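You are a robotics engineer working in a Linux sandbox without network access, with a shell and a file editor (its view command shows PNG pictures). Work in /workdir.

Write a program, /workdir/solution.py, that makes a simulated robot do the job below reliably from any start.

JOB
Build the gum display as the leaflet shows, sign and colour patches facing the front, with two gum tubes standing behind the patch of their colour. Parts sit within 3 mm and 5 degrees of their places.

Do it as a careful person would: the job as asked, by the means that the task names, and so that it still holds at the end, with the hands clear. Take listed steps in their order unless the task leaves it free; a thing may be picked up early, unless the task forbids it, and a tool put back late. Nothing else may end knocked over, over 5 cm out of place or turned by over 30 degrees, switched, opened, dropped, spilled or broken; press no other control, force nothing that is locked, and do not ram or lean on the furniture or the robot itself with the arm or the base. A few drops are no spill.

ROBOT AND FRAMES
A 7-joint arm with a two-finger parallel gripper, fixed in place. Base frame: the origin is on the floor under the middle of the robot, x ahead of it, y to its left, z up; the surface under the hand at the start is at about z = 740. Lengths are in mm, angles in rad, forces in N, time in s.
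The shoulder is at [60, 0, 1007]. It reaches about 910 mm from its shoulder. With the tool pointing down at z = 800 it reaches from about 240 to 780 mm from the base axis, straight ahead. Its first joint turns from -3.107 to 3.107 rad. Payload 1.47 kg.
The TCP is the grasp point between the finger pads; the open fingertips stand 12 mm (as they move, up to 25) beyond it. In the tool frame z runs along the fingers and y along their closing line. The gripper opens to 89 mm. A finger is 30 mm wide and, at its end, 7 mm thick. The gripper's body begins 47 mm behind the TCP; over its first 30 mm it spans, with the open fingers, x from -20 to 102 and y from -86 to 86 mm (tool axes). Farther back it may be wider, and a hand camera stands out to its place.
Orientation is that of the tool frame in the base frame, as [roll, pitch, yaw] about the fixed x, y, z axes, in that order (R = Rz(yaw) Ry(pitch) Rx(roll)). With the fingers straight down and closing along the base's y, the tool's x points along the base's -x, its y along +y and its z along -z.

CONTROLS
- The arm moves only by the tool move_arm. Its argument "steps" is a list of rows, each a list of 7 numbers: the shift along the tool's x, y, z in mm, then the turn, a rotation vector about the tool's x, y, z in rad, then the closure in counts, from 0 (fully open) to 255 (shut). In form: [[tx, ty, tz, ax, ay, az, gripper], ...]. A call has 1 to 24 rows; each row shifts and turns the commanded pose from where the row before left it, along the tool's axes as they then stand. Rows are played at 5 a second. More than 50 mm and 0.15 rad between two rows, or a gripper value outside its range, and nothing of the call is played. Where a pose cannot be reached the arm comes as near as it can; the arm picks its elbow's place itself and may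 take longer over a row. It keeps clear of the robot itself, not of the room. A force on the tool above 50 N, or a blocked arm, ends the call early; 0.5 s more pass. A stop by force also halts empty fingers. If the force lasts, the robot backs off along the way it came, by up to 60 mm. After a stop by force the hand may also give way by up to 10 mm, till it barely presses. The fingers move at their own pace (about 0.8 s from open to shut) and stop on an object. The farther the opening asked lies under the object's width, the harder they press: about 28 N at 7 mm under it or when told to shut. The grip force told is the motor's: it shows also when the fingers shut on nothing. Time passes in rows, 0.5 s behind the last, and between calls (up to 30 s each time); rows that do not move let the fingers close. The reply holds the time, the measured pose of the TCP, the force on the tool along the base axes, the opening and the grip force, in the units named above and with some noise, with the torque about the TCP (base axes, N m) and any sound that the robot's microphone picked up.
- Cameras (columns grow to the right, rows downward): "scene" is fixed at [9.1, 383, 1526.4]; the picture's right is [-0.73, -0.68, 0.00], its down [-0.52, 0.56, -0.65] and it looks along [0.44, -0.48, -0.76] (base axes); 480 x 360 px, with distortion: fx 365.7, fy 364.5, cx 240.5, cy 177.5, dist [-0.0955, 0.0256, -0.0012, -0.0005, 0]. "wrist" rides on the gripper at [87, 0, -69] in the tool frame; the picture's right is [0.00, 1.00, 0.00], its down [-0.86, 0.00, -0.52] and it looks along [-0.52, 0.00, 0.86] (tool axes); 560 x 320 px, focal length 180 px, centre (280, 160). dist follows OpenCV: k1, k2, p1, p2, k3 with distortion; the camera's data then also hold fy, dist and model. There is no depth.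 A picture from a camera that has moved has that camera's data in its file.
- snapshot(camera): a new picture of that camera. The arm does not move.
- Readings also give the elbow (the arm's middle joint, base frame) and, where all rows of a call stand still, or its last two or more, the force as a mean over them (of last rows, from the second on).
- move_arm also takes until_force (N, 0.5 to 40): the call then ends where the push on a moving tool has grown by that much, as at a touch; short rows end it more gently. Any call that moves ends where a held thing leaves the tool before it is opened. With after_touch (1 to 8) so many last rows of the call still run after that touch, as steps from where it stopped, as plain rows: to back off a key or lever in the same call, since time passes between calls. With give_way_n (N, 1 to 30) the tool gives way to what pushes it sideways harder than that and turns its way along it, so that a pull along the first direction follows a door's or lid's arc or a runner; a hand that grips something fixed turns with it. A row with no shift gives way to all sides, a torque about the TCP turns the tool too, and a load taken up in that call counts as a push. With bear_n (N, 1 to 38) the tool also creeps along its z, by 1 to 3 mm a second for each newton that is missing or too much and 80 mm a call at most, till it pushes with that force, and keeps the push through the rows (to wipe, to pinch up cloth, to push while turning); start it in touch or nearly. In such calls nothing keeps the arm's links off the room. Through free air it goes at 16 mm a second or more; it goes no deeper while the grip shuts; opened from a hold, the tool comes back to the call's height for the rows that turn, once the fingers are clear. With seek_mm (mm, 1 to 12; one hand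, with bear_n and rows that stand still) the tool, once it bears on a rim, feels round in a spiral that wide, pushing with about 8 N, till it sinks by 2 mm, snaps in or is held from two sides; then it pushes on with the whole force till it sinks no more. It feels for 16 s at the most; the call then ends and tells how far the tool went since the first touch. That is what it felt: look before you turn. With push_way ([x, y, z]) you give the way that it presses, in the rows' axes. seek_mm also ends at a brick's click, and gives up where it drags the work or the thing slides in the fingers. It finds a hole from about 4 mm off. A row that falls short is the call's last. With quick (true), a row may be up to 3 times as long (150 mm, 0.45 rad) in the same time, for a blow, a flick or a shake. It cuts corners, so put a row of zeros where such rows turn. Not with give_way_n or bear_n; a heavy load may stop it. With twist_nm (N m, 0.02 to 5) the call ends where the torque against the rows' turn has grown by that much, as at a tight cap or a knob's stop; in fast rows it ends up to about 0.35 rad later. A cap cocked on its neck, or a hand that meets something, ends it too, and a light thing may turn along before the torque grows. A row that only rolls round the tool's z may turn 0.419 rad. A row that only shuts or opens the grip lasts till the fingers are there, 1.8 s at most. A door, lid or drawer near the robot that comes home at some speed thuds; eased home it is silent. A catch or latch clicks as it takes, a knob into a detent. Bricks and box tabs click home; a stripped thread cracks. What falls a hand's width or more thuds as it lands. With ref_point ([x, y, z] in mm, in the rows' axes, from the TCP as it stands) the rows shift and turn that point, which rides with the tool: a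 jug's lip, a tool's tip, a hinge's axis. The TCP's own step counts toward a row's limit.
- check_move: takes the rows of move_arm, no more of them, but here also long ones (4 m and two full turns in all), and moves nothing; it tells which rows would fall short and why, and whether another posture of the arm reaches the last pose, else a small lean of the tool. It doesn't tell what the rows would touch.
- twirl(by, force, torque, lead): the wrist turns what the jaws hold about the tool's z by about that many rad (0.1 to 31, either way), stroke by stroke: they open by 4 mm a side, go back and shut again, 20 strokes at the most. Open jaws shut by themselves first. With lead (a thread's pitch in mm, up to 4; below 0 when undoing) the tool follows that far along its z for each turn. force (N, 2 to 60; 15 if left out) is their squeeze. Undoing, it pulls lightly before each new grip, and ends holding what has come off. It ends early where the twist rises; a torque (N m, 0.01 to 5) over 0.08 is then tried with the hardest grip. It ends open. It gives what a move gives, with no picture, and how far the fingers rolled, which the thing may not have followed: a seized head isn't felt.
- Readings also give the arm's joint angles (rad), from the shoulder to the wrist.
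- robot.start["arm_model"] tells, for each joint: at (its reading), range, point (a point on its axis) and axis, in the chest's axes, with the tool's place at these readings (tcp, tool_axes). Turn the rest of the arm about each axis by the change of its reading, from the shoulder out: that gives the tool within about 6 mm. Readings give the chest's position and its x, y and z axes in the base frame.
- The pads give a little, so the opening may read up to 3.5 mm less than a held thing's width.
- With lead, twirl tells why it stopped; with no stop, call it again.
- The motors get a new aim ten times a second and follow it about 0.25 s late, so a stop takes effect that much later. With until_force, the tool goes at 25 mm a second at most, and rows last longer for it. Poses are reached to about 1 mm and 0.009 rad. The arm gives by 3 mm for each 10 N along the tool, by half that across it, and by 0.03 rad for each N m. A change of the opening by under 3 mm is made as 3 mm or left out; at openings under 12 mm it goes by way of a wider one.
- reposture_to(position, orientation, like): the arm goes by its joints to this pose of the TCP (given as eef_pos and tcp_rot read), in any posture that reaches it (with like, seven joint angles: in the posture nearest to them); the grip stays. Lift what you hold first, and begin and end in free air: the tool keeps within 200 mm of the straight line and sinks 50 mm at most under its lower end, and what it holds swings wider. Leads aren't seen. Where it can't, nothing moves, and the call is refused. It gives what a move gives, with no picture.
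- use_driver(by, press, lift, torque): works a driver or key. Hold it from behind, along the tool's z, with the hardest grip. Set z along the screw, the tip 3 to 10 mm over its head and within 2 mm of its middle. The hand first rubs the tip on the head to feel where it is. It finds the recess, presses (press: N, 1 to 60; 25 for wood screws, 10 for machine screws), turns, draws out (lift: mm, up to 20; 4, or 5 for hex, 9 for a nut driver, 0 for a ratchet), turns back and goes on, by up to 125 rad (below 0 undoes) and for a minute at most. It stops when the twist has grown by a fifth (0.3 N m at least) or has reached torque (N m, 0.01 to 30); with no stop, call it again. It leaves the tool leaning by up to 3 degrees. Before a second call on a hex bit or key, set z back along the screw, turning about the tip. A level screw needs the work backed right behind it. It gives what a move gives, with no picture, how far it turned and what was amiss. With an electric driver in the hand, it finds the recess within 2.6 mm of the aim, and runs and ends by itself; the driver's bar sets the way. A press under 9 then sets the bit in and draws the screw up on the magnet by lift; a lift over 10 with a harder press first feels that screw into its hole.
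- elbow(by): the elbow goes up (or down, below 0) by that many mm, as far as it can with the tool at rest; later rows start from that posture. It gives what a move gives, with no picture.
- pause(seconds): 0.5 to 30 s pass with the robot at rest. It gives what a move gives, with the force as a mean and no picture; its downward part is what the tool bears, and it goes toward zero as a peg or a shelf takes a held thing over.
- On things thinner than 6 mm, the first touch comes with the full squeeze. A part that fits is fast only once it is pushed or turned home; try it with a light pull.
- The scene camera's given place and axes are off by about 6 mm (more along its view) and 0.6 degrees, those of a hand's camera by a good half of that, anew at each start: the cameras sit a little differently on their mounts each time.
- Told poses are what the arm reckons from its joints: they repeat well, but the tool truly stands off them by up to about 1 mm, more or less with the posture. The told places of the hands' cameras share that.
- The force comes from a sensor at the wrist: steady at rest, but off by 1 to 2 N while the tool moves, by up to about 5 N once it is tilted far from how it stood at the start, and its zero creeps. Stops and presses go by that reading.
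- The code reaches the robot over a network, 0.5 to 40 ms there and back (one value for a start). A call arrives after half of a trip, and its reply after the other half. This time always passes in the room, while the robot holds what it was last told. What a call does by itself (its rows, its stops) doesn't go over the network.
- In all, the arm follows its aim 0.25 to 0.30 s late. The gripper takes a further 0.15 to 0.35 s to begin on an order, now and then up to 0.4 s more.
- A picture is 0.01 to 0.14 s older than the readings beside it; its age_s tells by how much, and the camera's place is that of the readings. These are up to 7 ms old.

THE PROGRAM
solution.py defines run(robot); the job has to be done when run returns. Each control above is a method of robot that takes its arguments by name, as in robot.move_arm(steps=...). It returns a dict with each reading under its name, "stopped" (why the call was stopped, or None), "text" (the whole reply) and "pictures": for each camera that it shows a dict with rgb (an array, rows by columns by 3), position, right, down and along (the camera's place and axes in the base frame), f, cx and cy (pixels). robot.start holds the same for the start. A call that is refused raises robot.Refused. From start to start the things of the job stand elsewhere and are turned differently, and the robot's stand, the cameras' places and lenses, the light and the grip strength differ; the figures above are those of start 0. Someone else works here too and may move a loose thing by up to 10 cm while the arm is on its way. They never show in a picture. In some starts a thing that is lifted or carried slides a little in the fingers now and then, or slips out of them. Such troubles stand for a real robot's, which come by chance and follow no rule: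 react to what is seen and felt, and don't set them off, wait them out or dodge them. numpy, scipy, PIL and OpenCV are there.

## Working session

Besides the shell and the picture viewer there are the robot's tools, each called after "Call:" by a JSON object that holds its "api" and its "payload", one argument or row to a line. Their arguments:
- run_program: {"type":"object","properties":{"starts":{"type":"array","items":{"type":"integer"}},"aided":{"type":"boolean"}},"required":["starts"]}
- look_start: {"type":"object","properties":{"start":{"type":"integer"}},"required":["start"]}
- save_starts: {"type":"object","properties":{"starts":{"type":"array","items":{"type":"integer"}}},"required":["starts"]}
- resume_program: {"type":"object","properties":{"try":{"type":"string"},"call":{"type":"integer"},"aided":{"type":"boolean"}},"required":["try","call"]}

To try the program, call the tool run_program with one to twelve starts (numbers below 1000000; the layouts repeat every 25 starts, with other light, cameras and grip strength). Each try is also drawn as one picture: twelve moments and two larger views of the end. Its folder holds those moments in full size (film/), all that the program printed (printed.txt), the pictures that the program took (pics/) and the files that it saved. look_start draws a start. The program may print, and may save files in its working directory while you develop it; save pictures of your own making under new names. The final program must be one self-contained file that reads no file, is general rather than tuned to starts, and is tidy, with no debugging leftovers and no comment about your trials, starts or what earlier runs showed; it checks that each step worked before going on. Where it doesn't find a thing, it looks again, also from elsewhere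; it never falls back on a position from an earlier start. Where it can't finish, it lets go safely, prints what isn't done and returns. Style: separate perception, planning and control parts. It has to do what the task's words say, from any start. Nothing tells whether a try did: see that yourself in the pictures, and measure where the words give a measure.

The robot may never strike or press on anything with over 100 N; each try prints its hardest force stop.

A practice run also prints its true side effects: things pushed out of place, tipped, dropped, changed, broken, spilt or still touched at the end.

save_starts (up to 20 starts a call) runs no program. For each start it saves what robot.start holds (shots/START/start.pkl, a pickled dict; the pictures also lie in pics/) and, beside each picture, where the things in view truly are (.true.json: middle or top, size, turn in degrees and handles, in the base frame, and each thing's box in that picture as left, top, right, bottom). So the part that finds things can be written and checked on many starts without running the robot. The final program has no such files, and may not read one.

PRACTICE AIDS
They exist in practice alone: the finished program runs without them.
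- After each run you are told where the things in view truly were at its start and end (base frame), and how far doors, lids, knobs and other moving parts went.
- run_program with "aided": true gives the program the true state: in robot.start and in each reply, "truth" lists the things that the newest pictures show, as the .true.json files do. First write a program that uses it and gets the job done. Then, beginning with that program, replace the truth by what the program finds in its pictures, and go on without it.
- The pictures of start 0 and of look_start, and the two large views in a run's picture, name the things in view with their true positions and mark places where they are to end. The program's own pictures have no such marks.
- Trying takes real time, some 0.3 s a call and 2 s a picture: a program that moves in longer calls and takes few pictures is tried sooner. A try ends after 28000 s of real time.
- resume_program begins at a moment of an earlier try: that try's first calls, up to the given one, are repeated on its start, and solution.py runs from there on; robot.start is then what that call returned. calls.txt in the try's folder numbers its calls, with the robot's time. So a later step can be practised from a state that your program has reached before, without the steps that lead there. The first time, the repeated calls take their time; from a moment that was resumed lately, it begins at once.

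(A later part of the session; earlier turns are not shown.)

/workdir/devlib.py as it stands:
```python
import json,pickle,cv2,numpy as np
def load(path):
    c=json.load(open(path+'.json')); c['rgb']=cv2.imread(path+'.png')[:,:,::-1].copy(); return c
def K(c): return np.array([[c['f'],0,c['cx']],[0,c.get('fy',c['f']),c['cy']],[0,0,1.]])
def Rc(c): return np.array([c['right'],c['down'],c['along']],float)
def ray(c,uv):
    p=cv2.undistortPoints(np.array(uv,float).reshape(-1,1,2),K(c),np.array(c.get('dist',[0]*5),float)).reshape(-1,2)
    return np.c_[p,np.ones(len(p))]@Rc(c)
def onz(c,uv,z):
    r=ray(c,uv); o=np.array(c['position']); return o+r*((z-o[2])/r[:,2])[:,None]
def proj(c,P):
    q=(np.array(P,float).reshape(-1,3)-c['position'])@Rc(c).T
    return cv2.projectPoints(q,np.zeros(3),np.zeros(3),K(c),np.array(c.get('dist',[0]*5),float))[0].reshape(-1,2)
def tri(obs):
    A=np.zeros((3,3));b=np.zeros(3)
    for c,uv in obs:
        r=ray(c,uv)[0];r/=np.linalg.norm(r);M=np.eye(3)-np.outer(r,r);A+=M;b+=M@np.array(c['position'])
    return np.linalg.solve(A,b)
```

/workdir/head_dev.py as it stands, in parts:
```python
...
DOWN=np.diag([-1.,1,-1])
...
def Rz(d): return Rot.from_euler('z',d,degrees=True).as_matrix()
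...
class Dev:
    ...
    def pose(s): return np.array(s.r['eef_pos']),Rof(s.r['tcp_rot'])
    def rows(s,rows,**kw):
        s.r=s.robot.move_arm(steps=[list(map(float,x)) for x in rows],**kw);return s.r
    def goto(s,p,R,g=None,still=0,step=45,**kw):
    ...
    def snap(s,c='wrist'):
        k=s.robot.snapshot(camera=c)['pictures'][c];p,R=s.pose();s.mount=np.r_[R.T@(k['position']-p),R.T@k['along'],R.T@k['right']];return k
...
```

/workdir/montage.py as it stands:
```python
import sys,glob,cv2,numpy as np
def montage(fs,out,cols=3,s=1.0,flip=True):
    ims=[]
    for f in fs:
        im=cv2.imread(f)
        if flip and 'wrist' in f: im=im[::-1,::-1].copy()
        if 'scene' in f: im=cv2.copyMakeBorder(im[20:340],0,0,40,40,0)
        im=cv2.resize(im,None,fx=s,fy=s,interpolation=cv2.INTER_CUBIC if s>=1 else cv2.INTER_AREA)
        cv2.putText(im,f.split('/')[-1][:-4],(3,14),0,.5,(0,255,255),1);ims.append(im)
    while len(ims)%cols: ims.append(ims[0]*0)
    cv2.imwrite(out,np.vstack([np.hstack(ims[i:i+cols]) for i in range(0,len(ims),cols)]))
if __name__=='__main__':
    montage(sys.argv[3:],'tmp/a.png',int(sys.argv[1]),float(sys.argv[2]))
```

Call:
{"api": "run_program", "payload": {
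  "starts": [0]
}}

```text
start 0: the program ran to its end; ended at 75 s after 59 calls; force stops 0; side effects: none; picture: runs/010_start0/film.png
truly, at the start (base frame, mm): side panel middle [482.0, -235.0, 802.0], turned -90.0 degrees; side panel middle [482.0, -349.0, 802.0], turned -90.0 degrees; step block middle [462.0, 184.0, 763.0], turned -90.0 degrees; low wall middle [280.0, 157.0, 776.0], turned -90.0 degrees; medium wall middle [356.0, 157.0, 785.0], turned -90.0 degrees; tall wall middle [318.0, 157.0, 790.0], turned -90.0 degrees; lane divider middle [482.0, -197.0, 777.0], turned -90.0 degrees; lane divider middle [482.0, -273.0, 777.0], turned -90.0 degrees; lane divider middle [482.0, -311.0, 777.0], turned -90.0 degrees; sign post middle [540.0, 225.0, 820.0], turned -90.0 degrees; sign post middle [540.0, 145.0, 820.0], turned -90.0 degrees; header sign middle [394.0, 157.0, 789.0], turned -90.0 degrees; teal gum tube middle [358.0, -198.0, 787.0], turned -55.0 degrees; teal gum tube middle [290.0, -266.0, 787.0], turned -106.0 degrees; orange gum tube middle [358.0, -334.0, 787.0], turned -21.0 degrees; orange gum tube middle [298.0, -112.0, 787.0], turned -33.0 degrees
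truly, at the end (base frame, mm): side panel middle [482.0, -235.0, 802.0], turned -90.0 degrees; side panel middle [482.0, -349.0, 802.0], turned -90.0 degrees; step block middle [462.0, 184.0, 763.0], turned -90.0 degrees; low wall middle [280.0, 157.0, 776.0], turned -90.0 degrees; medium wall middle [356.0, 157.0, 785.0], turned -90.0 degrees; tall wall middle [318.0, 157.0, 790.0], turned -90.0 degrees; lane divider middle [482.0, -197.0, 777.0], turned -90.0 degrees; lane divider middle [482.0, -273.0, 777.0], turned -90.0 degrees; lane divider middle [482.0, -311.0, 777.0], turned -90.0 degrees; sign post middle [540.0, 225.0, 820.0], turned -90.0 degrees; sign post middle [540.0, 145.0, 820.0], turned -90.0 degrees; header sign middle [394.0, 157.0, 789.0], turned -90.0 degrees; teal gum tube middle [358.0, -198.0, 787.0], turned -55.0 degrees; teal gum tube middle [290.0, -266.0, 787.0], turned -106.0 degrees; orange gum tube middle [358.0, -334.0, 787.0], turned -21.0 degrees; orange gum tube middle [298.0, -112.0, 787.0], turned -33.0 degrees
10 [-0.64  0.78  0.2 ] 2.864 [87.08, -0.672, -69.9, -0.516, -0.001, 0.857, -0.0, 1.0, 0.001]
10 [ 0.74 -0.8   0.12] 3.056 [87.219, -0.614, -69.568, -0.516, -0.0, 0.857, -0.001, 1.0, -0.0]
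90 [ 0.2  -0.3  -0.82] 1.365 [87.291, 0.371, -69.963, -0.517, -0.0, 0.856, -0.0, 1.0, -0.0]
90 [0.1  0.35 0.44] 1.916 [87.679, 0.385, -69.597, -0.517, 0.002, 0.856, 0.0, 1.0, -0.002]
180 [-1.3  0.3 -0.2] -0.089 [86.313, 0.487, -70.308, -0.518, 0.001, 0.856, 0.0, 1.0, -0.001]
180 [ 0.6  -0.4  -0.38] -0.248 [86.655, 0.866, -69.984, -0.518, 0.001, 0.855, 0.0, 1.0, -0.001]
180 [-0.49  0.8  -0.14] -0.552 [86.648, 1.146, -69.961, -0.519, 0.0, 0.855, -0.001, 1.0, -0.001]
270 [-0.6   0.1  -0.12] -1.564 [85.95, -0.293, -69.671, -0.518, -0.002, 0.856, -0.001, 1.0, 0.002]
270 [ 0.2  -0.05  0.24] -2.072 [86.28, -0.021, -70.02, -0.518, -0.002, 0.856, -0.0, 1.0, 0.003]
270 [ 0.6   0.02 -0.32] -1.752 [85.994, -0.502, -69.757, -0.518, -0.002, 0.855, 0.0, 1.0, 0.002]
270 [-0.6  -0.54  0.16] -1.881 [85.937, -0.269, -69.931, -0.518, -0.002, 0.855, -0.001, 1.0, 0.002]
270 [0.3  0.4  0.34] -2.255 [86.12, -0.667, -70.044, -0.517, -0.001, 0.856, 0.001, 1.0, 0.001]
270 [ 0.4  -0.35  0.07] -1.152 [85.979, -0.537, -69.856, -0.518, -0.001, 0.855, -0.0, 1.0, 0.001]
180 [ 0.05 -0.7  -0.93] 0.386 [86.319, 0.898, -69.943, -0.518, -0.001, 0.855, -0.001, 1.0, -0.0]
180 [-0.2   0.5   0.08] 0.38 [86.218, 0.998, -70.042, -0.518, -0.0, 0.855, -0.001, 1.0, 0.0]
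180 [ 0.52  0.2  -0.72] 0.496 [86.223, 0.685, -70.348, -0.519, 0.001, 0.855, -0.001, 1.0, -0.001]
90 [ 0.   -1.05  0.47] 1.714 [87.21, 0.724, -69.738, -0.515, 0.0, 0.857, 0.001, 1.0, 0.0]
35 [ 0.21 -0.22  0.4 ] 2.651 [87.255, -0.155, -69.801, -0.515, 0.0, 0.857, -0.001, 1.0, -0.001]
35 [-0.25  0.12 -0.09] 2.686 [87.534, -0.646, -69.75, -0.515, 0.001, 0.857, 0.0, 1.0, -0.001]
90 [ 0.8  -0.82  0.07] 0.656 [87.1, 0.198, -70.156, -0.516, 0.001, 0.857, -0.0, 1.0, -0.002]
90 [ 0.5  -0.08 -0.22] 1.033 [87.622, 0.431, -69.403, -0.517, 0.0, 0.856, -0.001, 1.0, -0.001]
0 [-0.55 -0.4   0.47] 2.499 [86.879, -0.701, -69.756, -0.517, -0.001, 0.856, 0.001, 1.0, 0.001]
0 [ 0.55  0.3  -0.25] 2.669 [87.201, -0.69, -69.656, -0.517, -0.0, 0.856, -0.0, 1.0, 0.0]
```

```bash
cd /workdir; python3 montage.py 4 0.85 $(ls runs/010_start0/pics/*wrist.png | tail -n +2)
```

```text
(no output)
```

View /workdir/tmp/a.png

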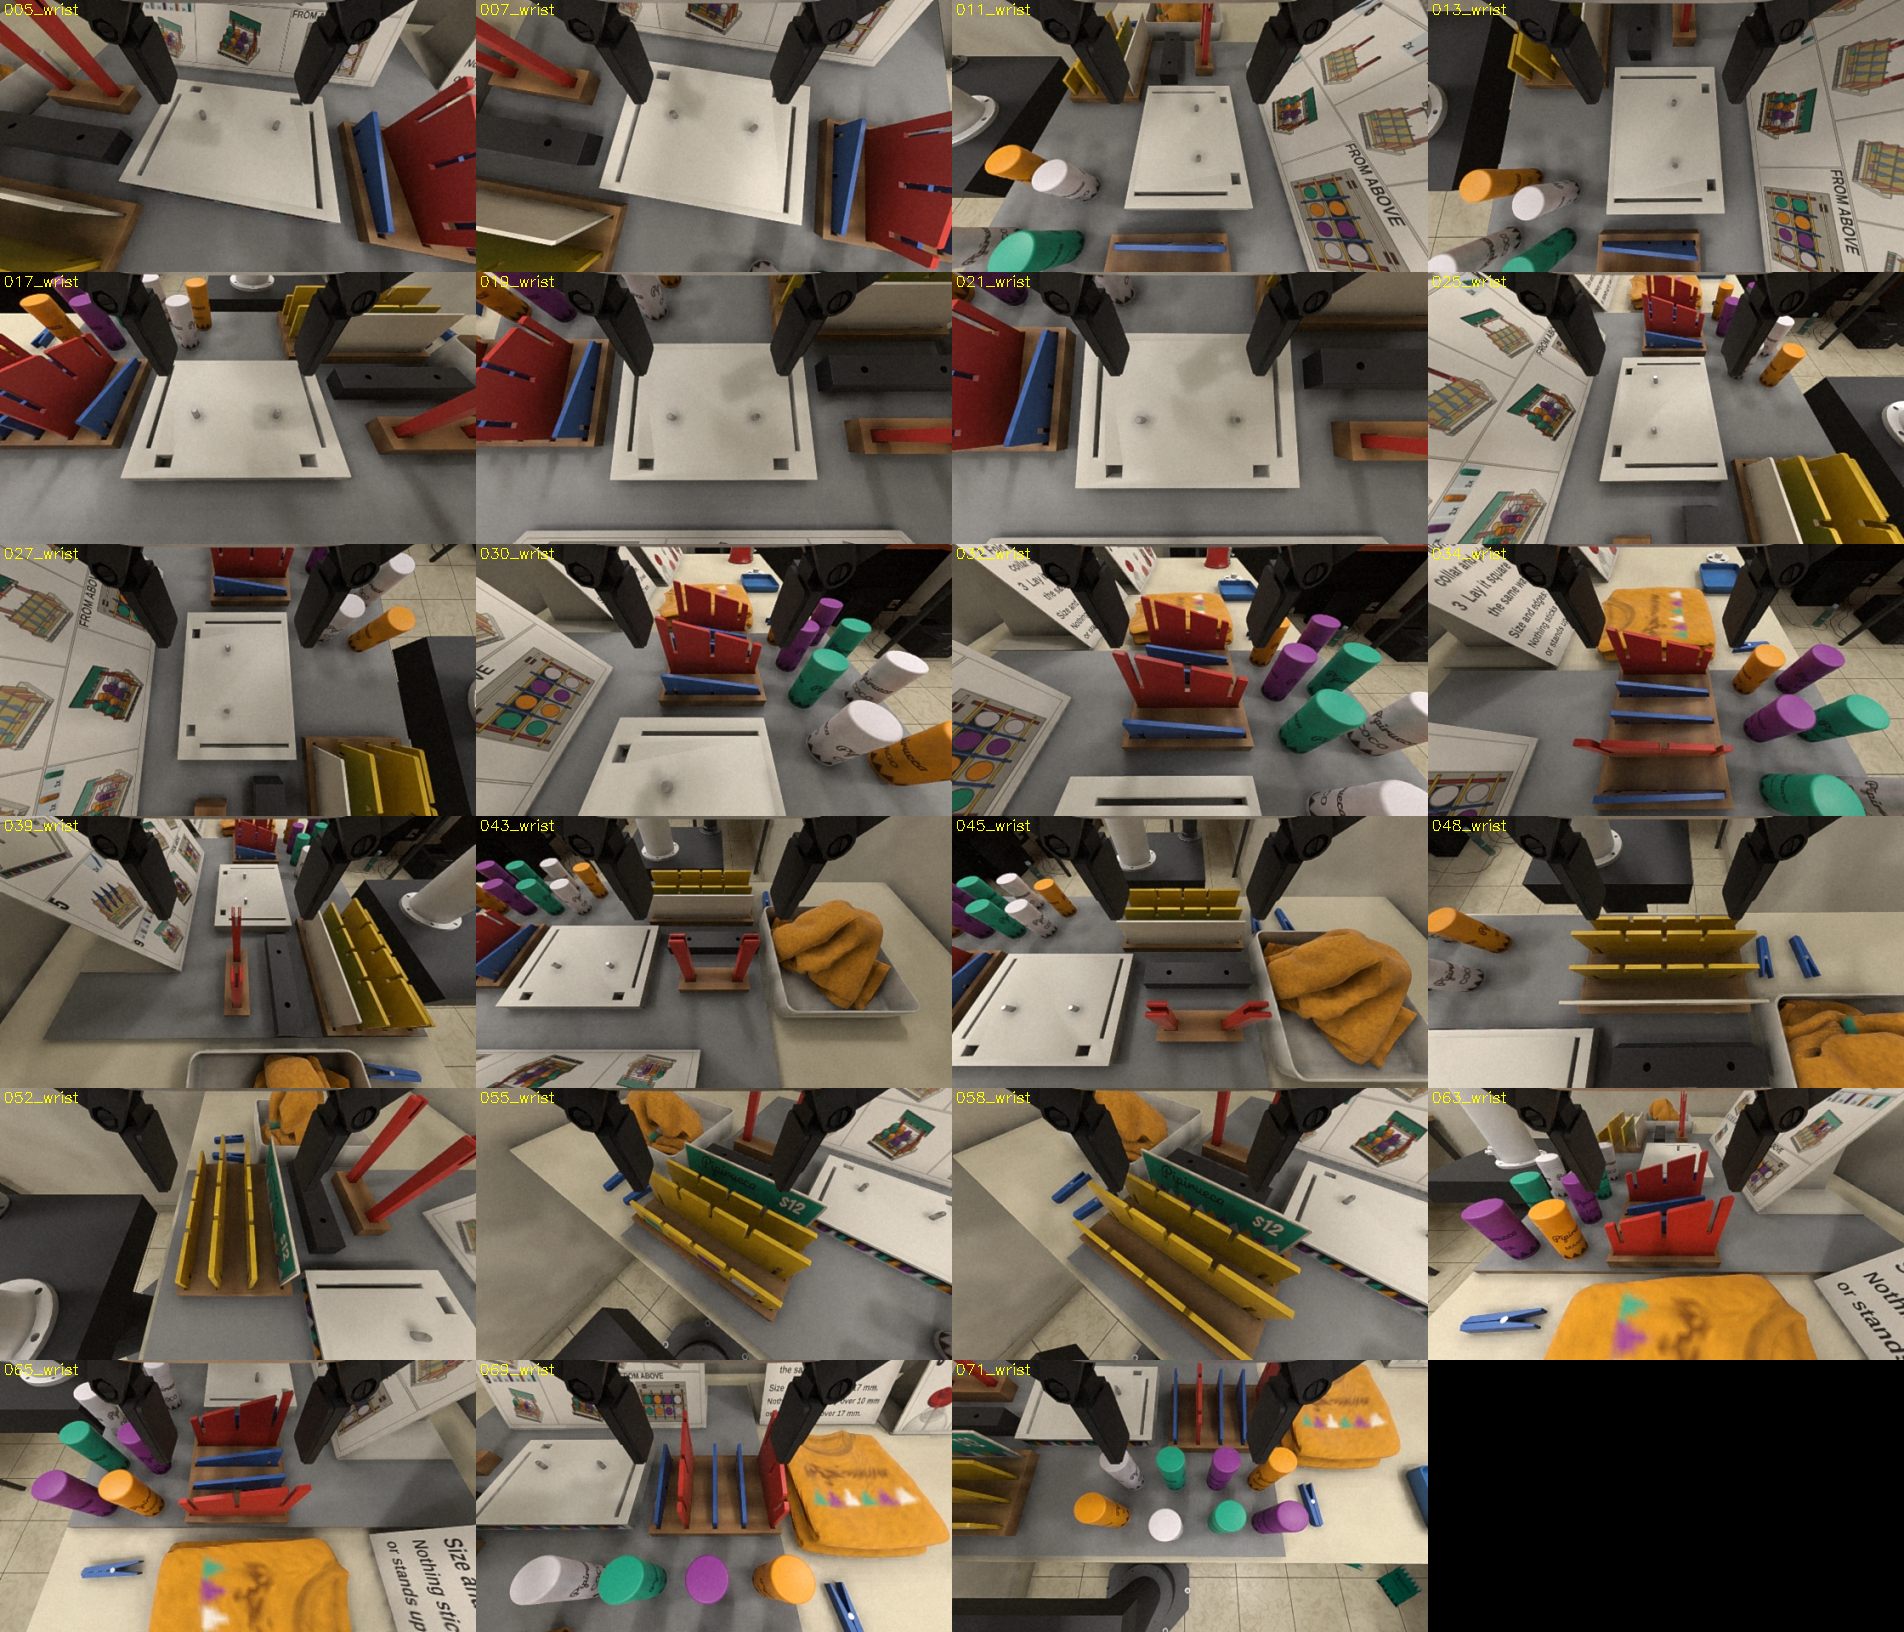

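```bash
cd /workdir; cat > devfit.py <<'E'
from devlib import *
from scipy.spatial.transform import Rotation as Rot
from scipy.optimize import least_squares
from scipy.ndimage import map_coordinates, gaussian_filter1d
np.set_printoptions(precision=2,suppress=True,linewidth=170)
def corrected(c,m,pv=None,df=0):
    c=dict(c);R=Rc(c);U,_,V=np.linalg.svd(R);R=U@V
    p=np.array(c['position'])+R.T@m[:3];R=Rot.from_rotvec(m[3:6]/1000).as_matrix().T@R
    if pv is not None: p=p+pv[:3];R=R@Rot.from_rotvec(pv[3:]/1000).as_matrix().T
    c['position']=p;c['right'],c['down'],c['along']=R;c['cx']=c['cx']-.5;c['cy']=c['cy']-.5;c['f']=c['f']+df
    return c
def pj(c,P):
    q=(P-c['position'])@Rc(c).T;return q[:,:2]/q[:,2:]*c['f']+[c['cx'],c['cy']]
def measure(img,uv,n,r):
    s=np.arange(-r-2,r+2.01,.25);t=np.c_[-n[:,1],n[:,0]]
    pr=0
    for k in (-1,0,1):
        xy=(uv+k*t)[:,None]+s[None,:,None]*n[:,None]
        pr=pr+np.stack([map_coordinates(img[...,ch],[xy[...,1],xy[...,0]],order=1,mode='nearest') for ch in range(3)],-1)/3
    g=np.linalg.norm(gaussian_filter1d(pr,2.5,axis=1,order=1),axis=2)*4
    gg=g.copy();gg[:,abs(s)>r]=0
    i=gg.argmax(1).clip(1,len(s)-2);a=np.arange(len(i))
    l,c,rr=g[a,i-1],g[a,i],g[a,i+1]
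    off=s[i]+.25*.5*(l-rr)/np.minimum(l-2*c+rr,-1e-6)
    return off,(c>=l)&(c>=rr)&(c>5),c
def rectify(c,o,ex,ey,xr,yr,s=5,grid=10,gain=1):
    xs=np.arange(xr[0],xr[1],1/s);ys=np.arange(yr[1],yr[0],-1/s)
    X,Y=np.meshgrid(xs,ys);P=np.array(o)+X[...,None]*np.array(ex,float)+Y[...,None]*np.array(ey,float)
    uv=pj(c,P.reshape(-1,3)).reshape(*X.shape,2).astype(np.float32)
    im=cv2.remap(c['rgb'][:,:,::-1],uv[...,0],uv[...,1],cv2.INTER_CUBIC)
    im=(255*(im/255.)**(1/gain)).astype(np.uint8)
    ov=im.copy()
    for x in np.arange(np.ceil(xr[0]/grid)*grid,xr[1],grid):
        u=int(round((x-xr[0])*s));cv2.line(ov,(u,0),(u,im.shape[0]),(255,255,0),1);cv2.putText(im,'%d'%x,(u+2,10),0,.35,(0,255,0),1);cv2.putText(ov,'%d'%x,(u+2,10),0,.35,(0,255,0),1)
    for y in np.arange(np.ceil(yr[0]/grid)*grid,yr[1],grid):
        v=int(round((yr[1]-y)*s));cv2.line(ov,(0,v),(im.shape[1],v),(255,255,0),1);cv2.putText(im,'%d'%y,(2,v-2),0,.35,(0,255,0),1);cv2.putText(ov,'%d'%y,(2,v-2),0,.35,(0,255,0),1)
    return cv2.addWeighted(im,.75,ov,.25,0)
def notfinger(c,uv):
    u=abs(uv[:,0]-280);v=uv[:,1]
    return (u<274)&(v>5)&(v<310)&~((v>190)&(u>60))
E
python3 - <<'E'
from devfit import *
cs={n:load(f'runs/010_start0/pics/{n:03d}_wrist') for n in (5,7,11,13,17,19,21,25,27)}
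ims=[rectify(corrected(cs[n],np.zeros(6)),[0,0,765],[0,-1,0],[1,0,0],(-80,170),(410,600),s=3.5) for n in (7,21)]
cv2.imwrite('tmp/a.png',np.hstack(ims))
E
```

```text
(no output)
```

View /workdir/tmp/a.png

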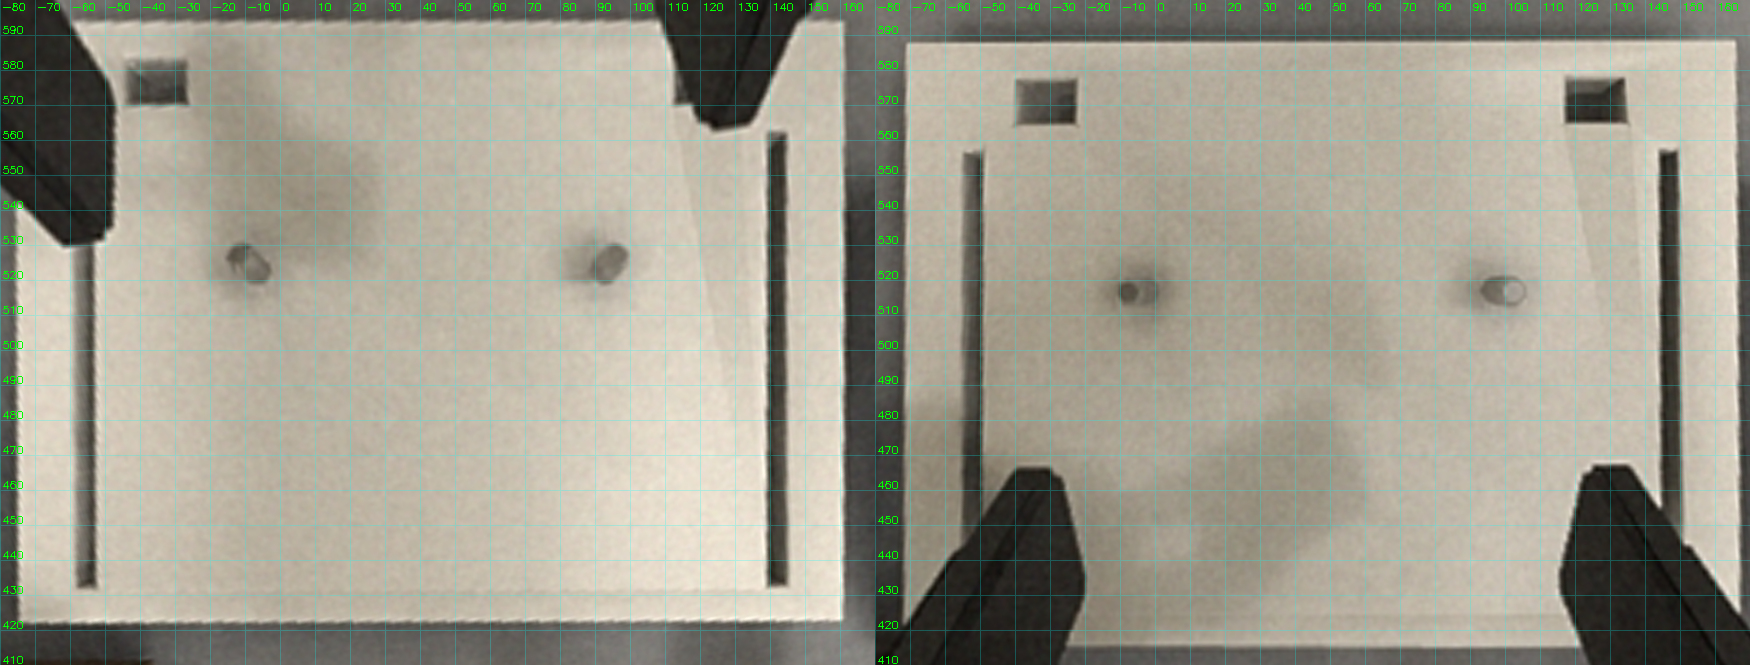

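```bash
cd /workdir; cat > ba1.py <<'E'
from devfit import *
cs=[load(f'runs/010_start0/pics/{n:03d}_wrist') for n in (5,7,11,13,17,19,21,25,27)]
def rect(x0,x1,y0,y1): return [((x0,y0),(x1,y0)),((x1,y0),(x1,y1)),((x1,y1),(x0,y1)),((x0,y1),(x0,y0))]
names='x y z yaw W front back sy sw sl ky kx kw kd'.split()
p0=np.array([494,-43.5,771,0,113,-72,92,95,2.8,62.5,75,76,8.4,6.3]);NP=len(p0)
def edges(p):
    x,y,z,yaw,W,fr,bk,sy,sw,sl,ky,kx,kw,kd=p[:NP]
    E=rect(fr,bk,-W,W)
    for s in (-1,1): E+=rect(-sl,sl,s*sy-sw,s*sy+sw)+rect(kx-kd,kx+kd,s*ky-kw,s*ky+kw)
    E=np.array(E,float);a=yaw/1000
    E=E@np.array([[np.cos(a),np.sin(a)],[-np.sin(a),np.cos(a)]])+[x,y]
    return np.concatenate([E,np.full((len(E),2,1),z)],2)
E0=edges(p0);idx=[];fr=[]
for i,e in enumerate(E0):
    L=np.linalg.norm(e[1]-e[0]);n=max(1,int((L-4)/4))
    idx+=[i]*n;fr+=list((2+(L-4)*(np.arange(n)+.5)/n)/L)
idx=np.array(idx);fr=np.array(fr)[:,None]
def pts(p): E=edges(p)[idx];return E[:,0]*(1-fr)+E[:,1]*fr,E[:,1]-E[:,0]
x=np.r_[p0,np.zeros(7),np.zeros(6*len(cs))]
def cams(x): return [corrected(c,x[NP:NP+6],x[NP+7+6*i:NP+13+6*i],x[NP+6]) for i,c in enumerate(cs)]
for it,(r,sp,sv) in enumerate(((8,.01,.01),(6,.01,.01),(3,.01,.01),(2,.3,.01),(1.5,5,.01),(1.5,5,.01),(1.5,5,.3),(1.5,5,.3))):
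    P,D=pts(x);M=[]
    for c in cams(x):
        uv=pj(c,P);t=pj(c,P+D*.01)-uv;t/=np.linalg.norm(t,axis=1)[:,None];n=np.c_[-t[:,1],t[:,0]]
        off,ok,g=measure(c['rgb'].astype(float),uv,n,r);ok&=notfinger(c,uv)
        if r>2: ok&=idx<4
        M.append((ok,(uv+off[:,None]*n)[ok],n[ok]))
    def res(x,split=False):
        P,_=pts(x);R=[((pj(c,P[ok])-m)*n).sum(1) for c,(ok,m,n) in zip(cams(x),M)]
        if split: return R
        return np.r_[np.concatenate(R),.2*(x[4:NP]-p0[4:])/sp,x[NP:NP+6]*.02,x[NP+6]*(.2/.01),.2*x[NP+7:]/np.tile([sv]*3+[sv*2]*3,len(cs))]
    x=least_squares(res,x,loss='soft_l1',f_scale=.2 if r<3 else 1,x_scale='jac',max_nfev=25).x
    R=res(x,1);print(r,dict(zip(names,np.round(x[:NP],2).tolist())),x[NP:NP+7],np.array([np.median(abs(a)) for a in R]))
print(x[NP+7:].reshape(-1,6))
np.save('tmp/mount0.npy',x[NP:NP+6])
E
time python3 ba1.py
```

```text
8 {'x': 494.86, 'y': -45.42, 'z': 771.08, 'yaw': 1.46, 'W': 113.0, 'front': -72.0, 'back': 92.0, 'sy': 95.0, 'sw': 2.8, 'sl': 62.5, 'ky': 75.0, 'kx': 76.0, 'kw': 8.4, 'kd': 6.3} [-1.89 -0.68  2.25  7.85  0.13  0.86 -0.  ] [0.11 0.26 0.09 0.11 0.2  0.17 0.09 0.13 0.11]
6 {'x': 494.87, 'y': -45.43, 'z': 771.12, 'yaw': 1.63, 'W': 113.01, 'front': -72.0, 'back': 92.0, 'sy': 95.0, 'sw': 2.8, 'sl': 62.5, 'ky': 75.0, 'kx': 76.0, 'kw': 8.4, 'kd': 6.3} [-1.77 -0.49  2.23  8.68 -0.29  0.59  0.  ] [0.11 0.27 0.09 0.11 0.21 0.13 0.09 0.1  0.08]
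3 {'x': 494.87, 'y': -45.44, 'z': 771.13, 'yaw': 1.86, 'W': 113.0, 'front': -72.0, 'back': 92.0, 'sy': 95.0, 'sw': 2.8, 'sl': 62.5, 'ky': 75.0, 'kx': 76.0, 'kw': 8.4, 'kd': 6.3} [-1.71 -0.47  2.22  8.76 -0.54  0.25  0.  ] [0.11 0.27 0.09 0.11 0.21 0.13 0.09 0.09 0.08]
2 {'x': 494.7, 'y': -45.51, 'z': 770.57, 'yaw': 3.24, 'W': 113.12, 'front': -71.9, 'back': 92.3, 'sy': 94.71, 'sw': 2.67, 'sl': 62.15, 'ky': 74.81, 'kx': 75.94, 'kw': 8.2, 'kd': 6.08} [-1.66 -0.73  2.55  7.95 -0.69 -1.03  0.  ] [0.1  0.09 0.13 0.11 0.1  0.1  0.07 0.12 0.1 ]
1.5 {'x': 494.71, 'y': -45.5, 'z': 770.46, 'yaw': 2.64, 'W': 113.03, 'front': -71.86, 'back': 92.23, 'sy': 94.63, 'sw': 2.67, 'sl': 62.1, 'ky': 74.76, 'kx': 75.89, 'kw': 8.2, 'kd': 6.07} [-1.62 -0.84  2.8   7.56 -0.88 -0.47  0.  ] [0.1  0.09 0.14 0.1  0.1  0.11 0.07 0.09 0.11]
1.5 {'x': 494.71, 'y': -45.5, 'z': 770.46, 'yaw': 2.63, 'W': 113.03, 'front': -71.86, 'back': 92.23, 'sy': 94.63, 'sw': 2.67, 'sl': 62.1, 'ky': 74.76, 'kx': 75.89, 'kw': 8.2, 'kd': 6.07} [-1.62 -0.85  2.8   7.56 -0.88 -0.47  0.  ] [0.1  0.09 0.14 0.1  0.1  0.11 0.07 0.09 0.11]
1.5 {'x': 494.94, 'y': -45.37, 'z': 770.49, 'yaw': -1.03, 'W': 112.94, 'front': -71.79, 'back': 92.23, 'sy': 94.54, 'sw': 2.67, 'sl': 62.07, 'ky': 74.72, 'kx': 75.88, 'kw': 8.19, 'kd': 6.06} [-1.21 -0.59  2.88  8.68 -2.9   2.66  0.  ] [0.09 0.08 0.13 0.09 0.06 0.08 0.07 0.1  0.1 ]
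1.5 {'x': 494.94, 'y': -45.37, 'z': 770.49, 'yaw': -1.0, 'W': 112.94, 'front': -71.79, 'back': 92.23, 'sy': 94.54, 'sw': 2.67, 'sl': 62.07, 'ky': 74.72, 'kx': 75.88, 'kw': 8.19, 'kd': 6.06} [-1.21 -0.59  2.88  8.68 -2.89  2.63  0.  ] [0.08 0.07 0.13 0.09 0.06 0.08 0.07 0.1  0.1 ]
[[-0.04  0.1  -0.06 -0.36 -1.34 -0.32]
 [-0.34  0.1   0.47  0.28 -2.19 -0.06]
 [ 0.11  0.07  0.17  0.63 -0.   -0.16]
 [-0.02  0.15  0.04  0.13 -0.59  0.08]
 [ 0.42 -0.12 -0.28  0.18 -1.13  0.78]
 [-0.2   0.05 -0.09  0.19 -0.99 -0.8 ]
 [ 0.46  0.05 -0.11  0.24  0.43  0.21]
 [ 0.03 -0.19  0.05  0.72 -1.12  0.44]
 [-0.25 -0.3  -0.04  1.13 -3.24 -0.11]]
real	0m3.154s
user	0m5.970s
sys	0m0.064s
```

```bash
cd /workdir; python3 - <<'E'
from devfit import *
m=np.load('tmp/mount0.npy')
def C(n): return corrected(load(f'runs/010_start0/pics/{n:03d}_wrist'),m)
a=rectify(C(32),[482,-232.5,753],[1,0,0],[0,0,1],(-70,70),(-5,105),s=6,gain=1.6)
b=rectify(C(63),[482,-351.5,753],[1,0,0],[0,0,1],(-70,70),(-5,105),s=6,gain=1.6)
c=rectify(C(30),[482,-194.5,753],[1,0,0],[0,0,1],(-70,70),(-5,55),s=6,gain=1.6)
d=rectify(C(7),[482,-194.5,753],[1,0,0],[0,0,1],(-70,70),(-5,55),s=6,gain=1.6)
cv2.imwrite('tmp/a.png',np.vstack([np.hstack([a,b]),np.hstack([c,d])]))
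E
```

```text
(no output)
```

View /workdir/tmp/a.png

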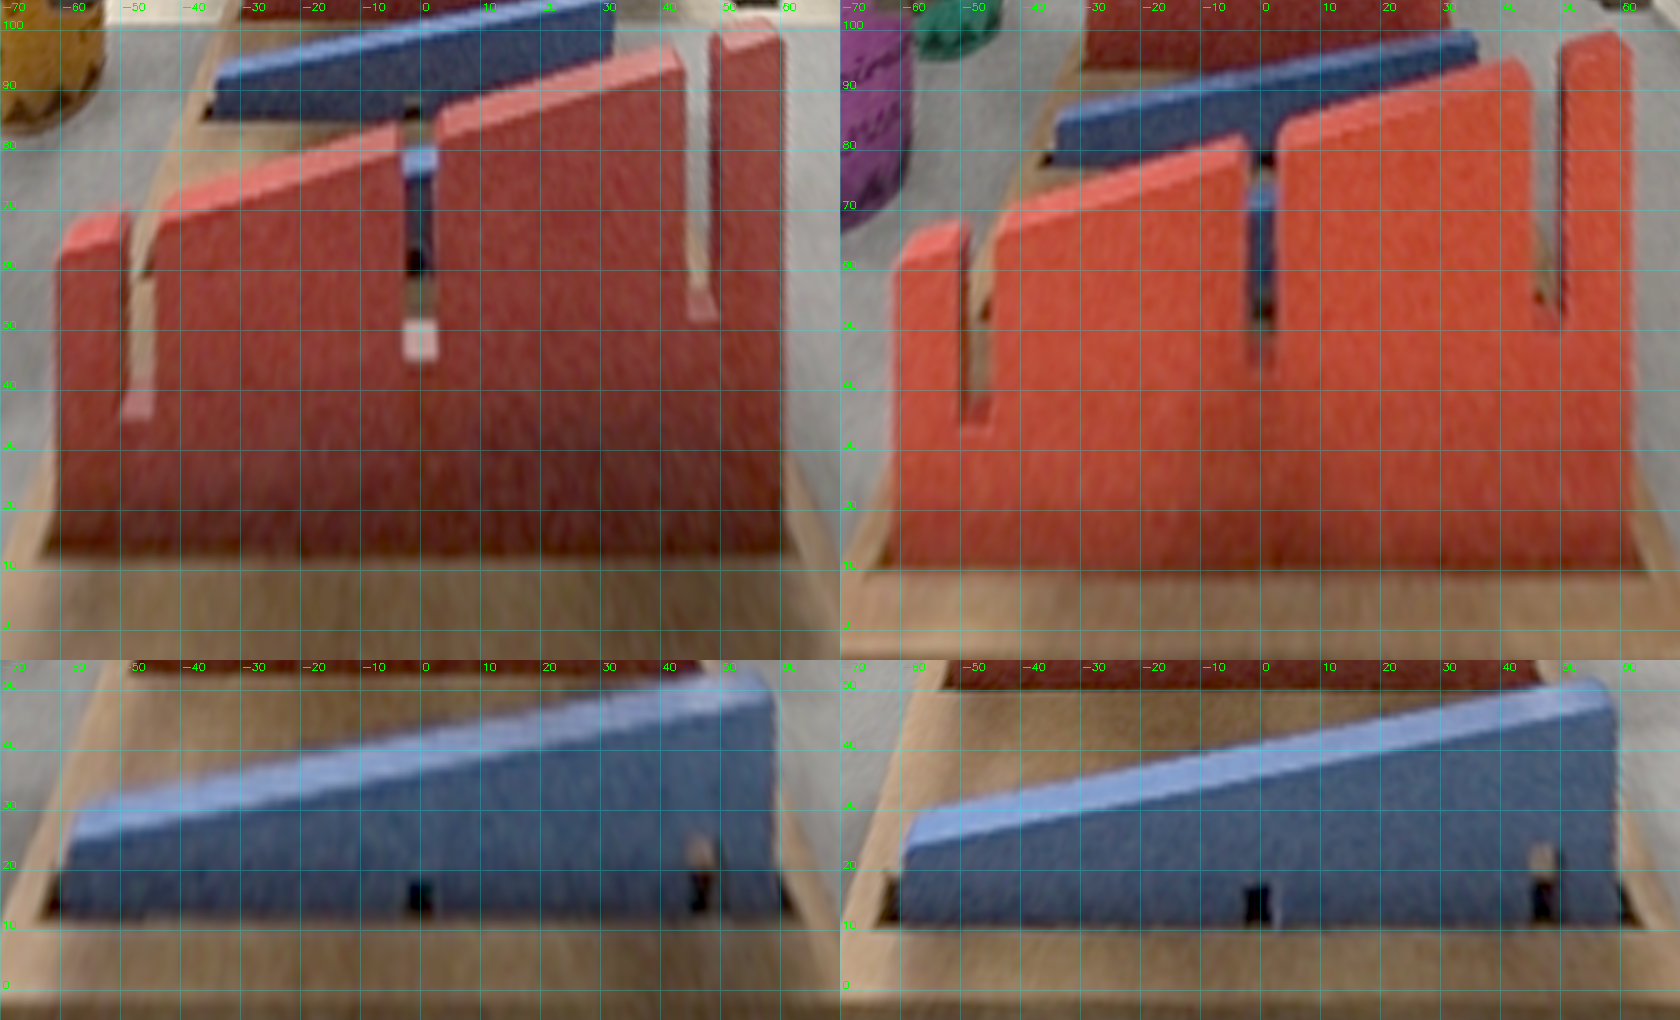

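```bash
cd /workdir; python3 - <<'E'
from devfit import *
m=np.load('tmp/mount0.npy')
def C(n): return corrected(load(f'runs/010_start0/pics/{n:03d}_wrist'),m)
s0=load('shots/14/pics/000_scene')
a=rectify(C(48),[358.5,157,753],[0,-1,0],[0,0,1],(-115,115),(0,80),s=3.8,gain=1.6)
b=rectify(C(48),[320.5,157,753],[0,-1,0],[0,0,1],(-115,115),(0,80),s=3.8,gain=1.6)
c=rectify(C(55),[277.5,157,753],[0,-1,0],[0,0,1],(-115,115),(0,80),s=3.8,gain=1.6)
d=rectify(C(55),[315.5,157,753],[0,-1,0],[0,0,1],(-115,115),(0,80),s=3.8,gain=1.6)
e=rectify(C(48),[462,184,777],[0,-1,0],[1,0,0],(-115,115),(-40,40),s=3.8,gain=2.2)
f=rectify(C(5),[540,137,753],[0,0,1],[1,0,0],(-40,190),(-40,40),s=3.8,gain=1.6)
cv2.imwrite('tmp/a.png',np.vstack([np.hstack([a,b]),np.hstack([c,d]),np.hstack([e,f])]))
E
```

```text
(no output)
```

View /workdir/tmp/a.png

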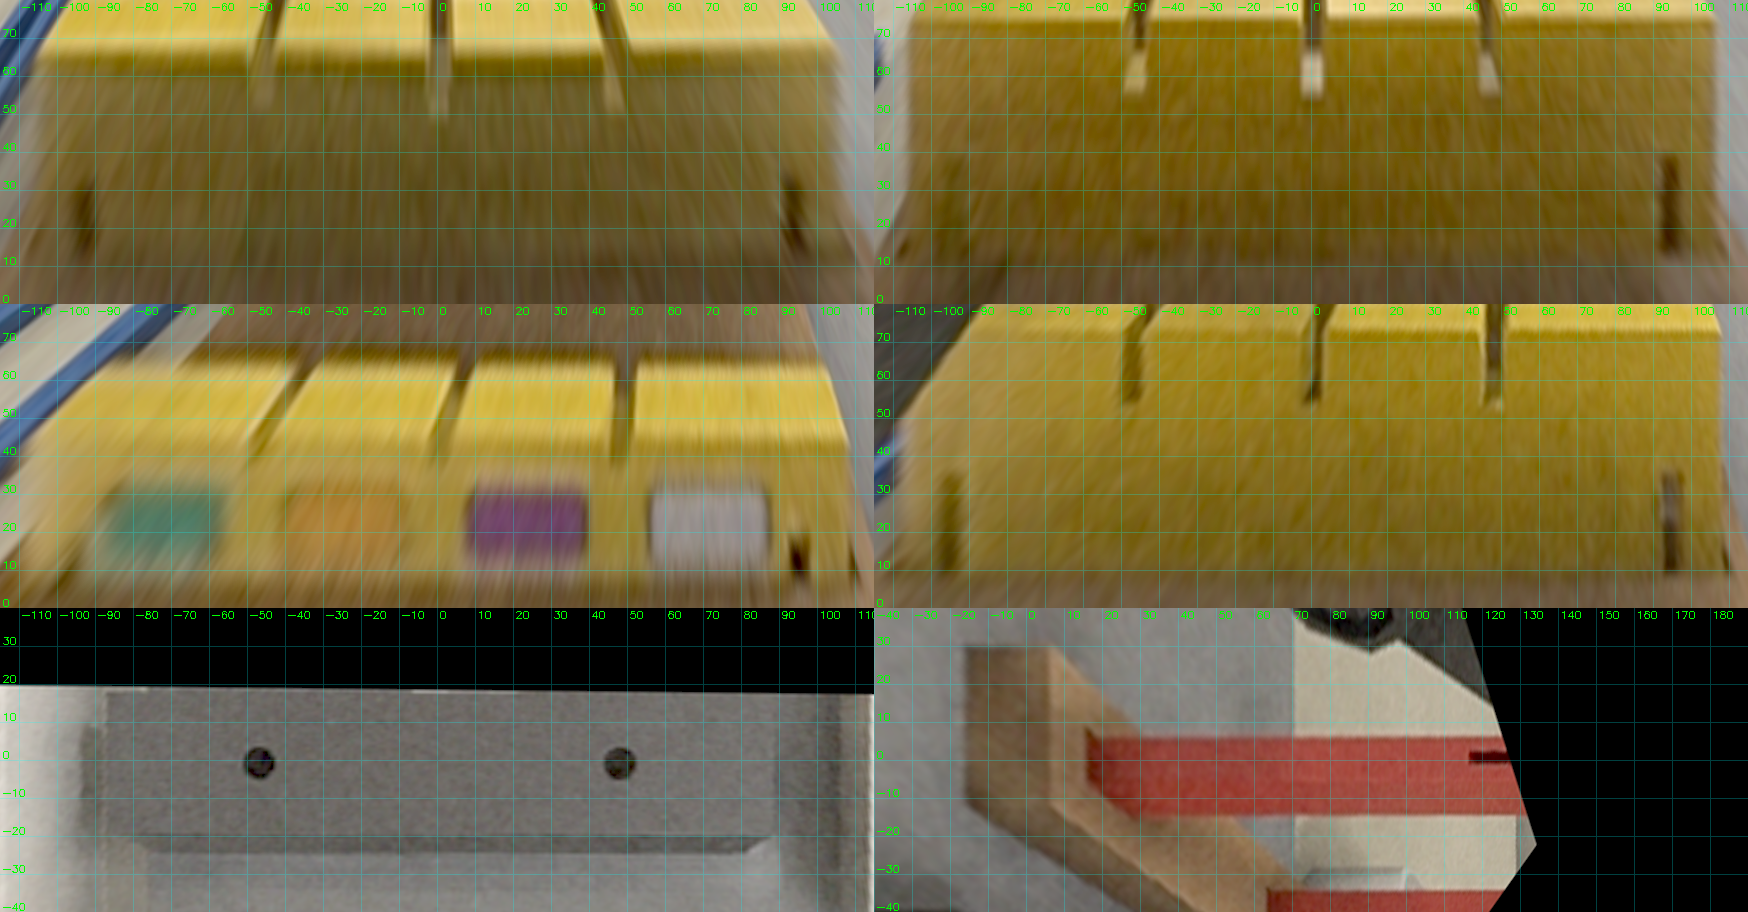

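```bash
cd /workdir; cat head_dev.py > solution.py; cat >> solution.py <<'E'
import pickle
def run(robot):
    d=Dev(robot);log={}
    d.goto([400,0,1100],Rz(45)@DOWN)
    for yaw,g in ((43,0),(43,170),(133,170),(223,255)):
        d.goto([290,110,1130],Rz(yaw)@DOWN,g,still=4);k=d.snap('scene');log[len(log)]=(d.pose(),d.r['gripper_width'])
    pickle.dump(log,open('log.pkl','wb'))
    R=Rz(180)@DOWN
    d.goto([482,-235,950],R,190)
    d.goto([482,-235,890],R,still=3);d.snap()
    d.goto([482,-235,835],R,still=3,until_force=8);d.snap();print(d.r['text'])
    d.rows([[0]*6+[255]]);d.g=255;d.rows([[0]*6+[255]]*3);print(d.r['text']);d.snap()
    d.goto([482,-235,860],R,step=5,still=3);print(d.r['text']);d.snap()
    d.goto([482,-235,940],R)
    d.goto([495,-140,940],R)
    d.goto([495,-140,865],R,still=3);print(d.r['text']);d.snap()
    for i in range(2):
        d.goto([495,-140,830],R,step=2,until_force=5,still=0);print(d.r['text']);d.snap()
    d.rows([[0]*6+[200]]);d.g=200;d.goto([495,-140,920],R,still=3);d.snap()
E
```

```text
(no output)
```

Call:
{"api": "run_program", "payload": {
  "starts": [0]
}}

```text
start 0: the program ran to its end; ended at 40 s after 30 calls; force stops 0; side effects: none; picture: runs/011_start0/film.png
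truly, at the start (base frame, mm): side panel middle [482.0, -235.0, 802.0], turned -90.0 degrees; side panel middle [482.0, -349.0, 802.0], turned -90.0 degrees; step block middle [462.0, 184.0, 763.0], turned -90.0 degrees; low wall middle [280.0, 157.0, 776.0], turned -90.0 degrees; medium wall middle [356.0, 157.0, 785.0], turned -90.0 degrees; tall wall middle [318.0, 157.0, 790.0], turned -90.0 degrees; lane divider middle [482.0, -197.0, 777.0], turned -90.0 degrees; lane divider middle [482.0, -273.0, 777.0], turned -90.0 degrees; lane divider middle [482.0, -311.0, 777.0], turned -90.0 degrees; sign post middle [540.0, 225.0, 820.0], turned -90.0 degrees; sign post middle [540.0, 145.0, 820.0], turned -90.0 degrees; header sign middle [394.0, 157.0, 789.0], turned -90.0 degrees; teal gum tube middle [358.0, -198.0, 787.0], turned -55.0 degrees; teal gum tube middle [290.0, -266.0, 787.0], turned -106.0 degrees; orange gum tube middle [358.0, -334.0, 787.0], turned -21.0 degrees; orange gum tube middle [298.0, -112.0, 787.0], turned -33.0 degrees
truly, at the end (base frame, mm): side panel middle [495.0, -140.0, 806.0], turned -90.0 degrees; side panel middle [482.0, -349.0, 802.0], turned -90.0 degrees; step block middle [462.0, 184.0, 763.0], turned -90.0 degrees; low wall middle [280.0, 157.0, 776.0], turned -90.0 degrees; medium wall middle [356.0, 157.0, 785.0], turned -90.0 degrees; tall wall middle [318.0, 157.0, 790.0], turned -90.0 degrees; lane divider middle [482.0, -197.0, 777.0], turned -90.0 degrees; lane divider middle [482.0, -273.0, 777.0], turned -90.0 degrees; lane divider middle [482.0, -311.0, 777.0], turned -90.0 degrees; sign post middle [540.0, 225.0, 820.0], turned -90.0 degrees; sign post middle [540.0, 145.0, 820.0], turned -90.0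 degrees; header sign middle [394.0, 157.0, 789.0], turned -90.0 degrees; teal gum tube middle [358.0, -198.0, 787.0], turned -55.0 degrees; teal gum tube middle [290.0, -266.0, 787.0], turned -106.0 degrees; orange gum tube middle [358.0, -334.0, 787.0], turned -21.0 degrees; orange gum tube middle [298.0, -112.0, 787.0], turned -33.0 degrees
3.0, -3.0, 1272.9]
joints allow a turn about the tool's z of: [4.363, -2.443]
chest position: [0.1, -0.1, 1007.0]
chest axes: [[1.0, 0.0, 0.0], [0.0, 1.0, 0.0], [0.0, 0.0, 1.0]]
time: 29.0
eef_pos: [482.6, -235.1, 859.8]
tcp_rot: [-3.142, 0.002, 0.0]
force: [0.4, -0.2, -0.9]
mean force: [0.22, 0.01, -0.89]
torque: [0.02, 0.06, 0.0]
gripper_width: 4.9
finger_force: 27.0
joint angles: [0.29, 0.271, -0.827, 2.136, 0.267, 0.84, -0.7]
elbow: [179.2, -4.9, 1280.0]
joints allow a turn about the tool's z of: [4.189, -2.443]
chest position: [0.1, -0.1, 1007.0]
chest axes: [[1.0, 0.0, 0.0], [0.0, 1.0, 0.0], [0.0, 0.0, 1.0]]
time: 32.8
eef_pos: [495.5, -141.2, 865.0]
tcp_rot: [3.136, 0.002, 0.0]
force: [0.5, -0.1, -0.7]
mean force: [0.62, 0.07, -1.17]
torque: [0.02, 0.07, 0.01]
gripper_width: 4.9
finger_force: 26.7
joint angles: [0.422, 0.134, -0.745, 2.238, 0.119, 0.81, -0.398]
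elbow: [145.1, -1.0, 1291.9]
joints allow a turn about the tool's z of: [4.014, -2.618]
chest position: [0.1, -0.1, 1007.0]
chest axes: [[1.0, 0.0, 0.0], [0.0, 1.0, 0.0], [0.0, 0.0, 1.0]]
STOP stopped in row 10: the force on the tool changed by as much as was asked; the commanded pose now lies on the row's line, as far along as the tool got
time: 35.3
eef_pos: [495.4, -139.9, 851.1]
tcp_rot: [3.14, 0.0, 0.0]
force: [-1.1, 0.0, 0.0]
torque: [0.02, -0.05, 0.01]
gripper_width: 4.9
finger_force: 27.0
joint angles: [0.469, 0.175, -0.791, 2.251, 0.175, 0.773, -0.44]
elbow: [155.1, 6.0, 1289.1]
joints allow a turn about the tool's z of: [4.014, -2.618]
chest position: [0.1, -0.1, 1007.0]
chest axes: [[1.0, 0.0, 0.0], [0.0, 1.0, 0.0], [0.0, 0.0, 1.0]]
stopped in row 10: the force on the tool changed by as much as was asked; the commanded pose now lies on the row's line, as far along as the tool got
STOP stopped in row 3: the force on the tool changed by as much as was asked; the commanded pose now lies on the row's line, as far along as the tool got
time: 36.5
eef_pos: [495.1, -139.9, 850.8]
tcp_rot: [3.14, 0.0, 0.0]
force: [-0.7, 0.0, -0.1]
torque: [0.01, -0.01, 0.0]
gripper_width: 4.9
finger_force: 26.5
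joint angles: [0.469, 0.173, -0.791, 2.253, 0.173, 0.771, -0.438]
elbow: [153.8, 6.0, 1289.0]
joints allow a turn about the tool's z of: [4.014, -2.618]
chest position: [0.1, -0.1, 1007.0]
chest axes: [[1.0, 0.0, 0.0], [0.0, 1.0, 0.0], [0.0, 0.0, 1.0]]
stopped in row 3: the force on the tool changed by as much as was asked; the commanded pose now lies on the row's line, as far along as the tool got
```

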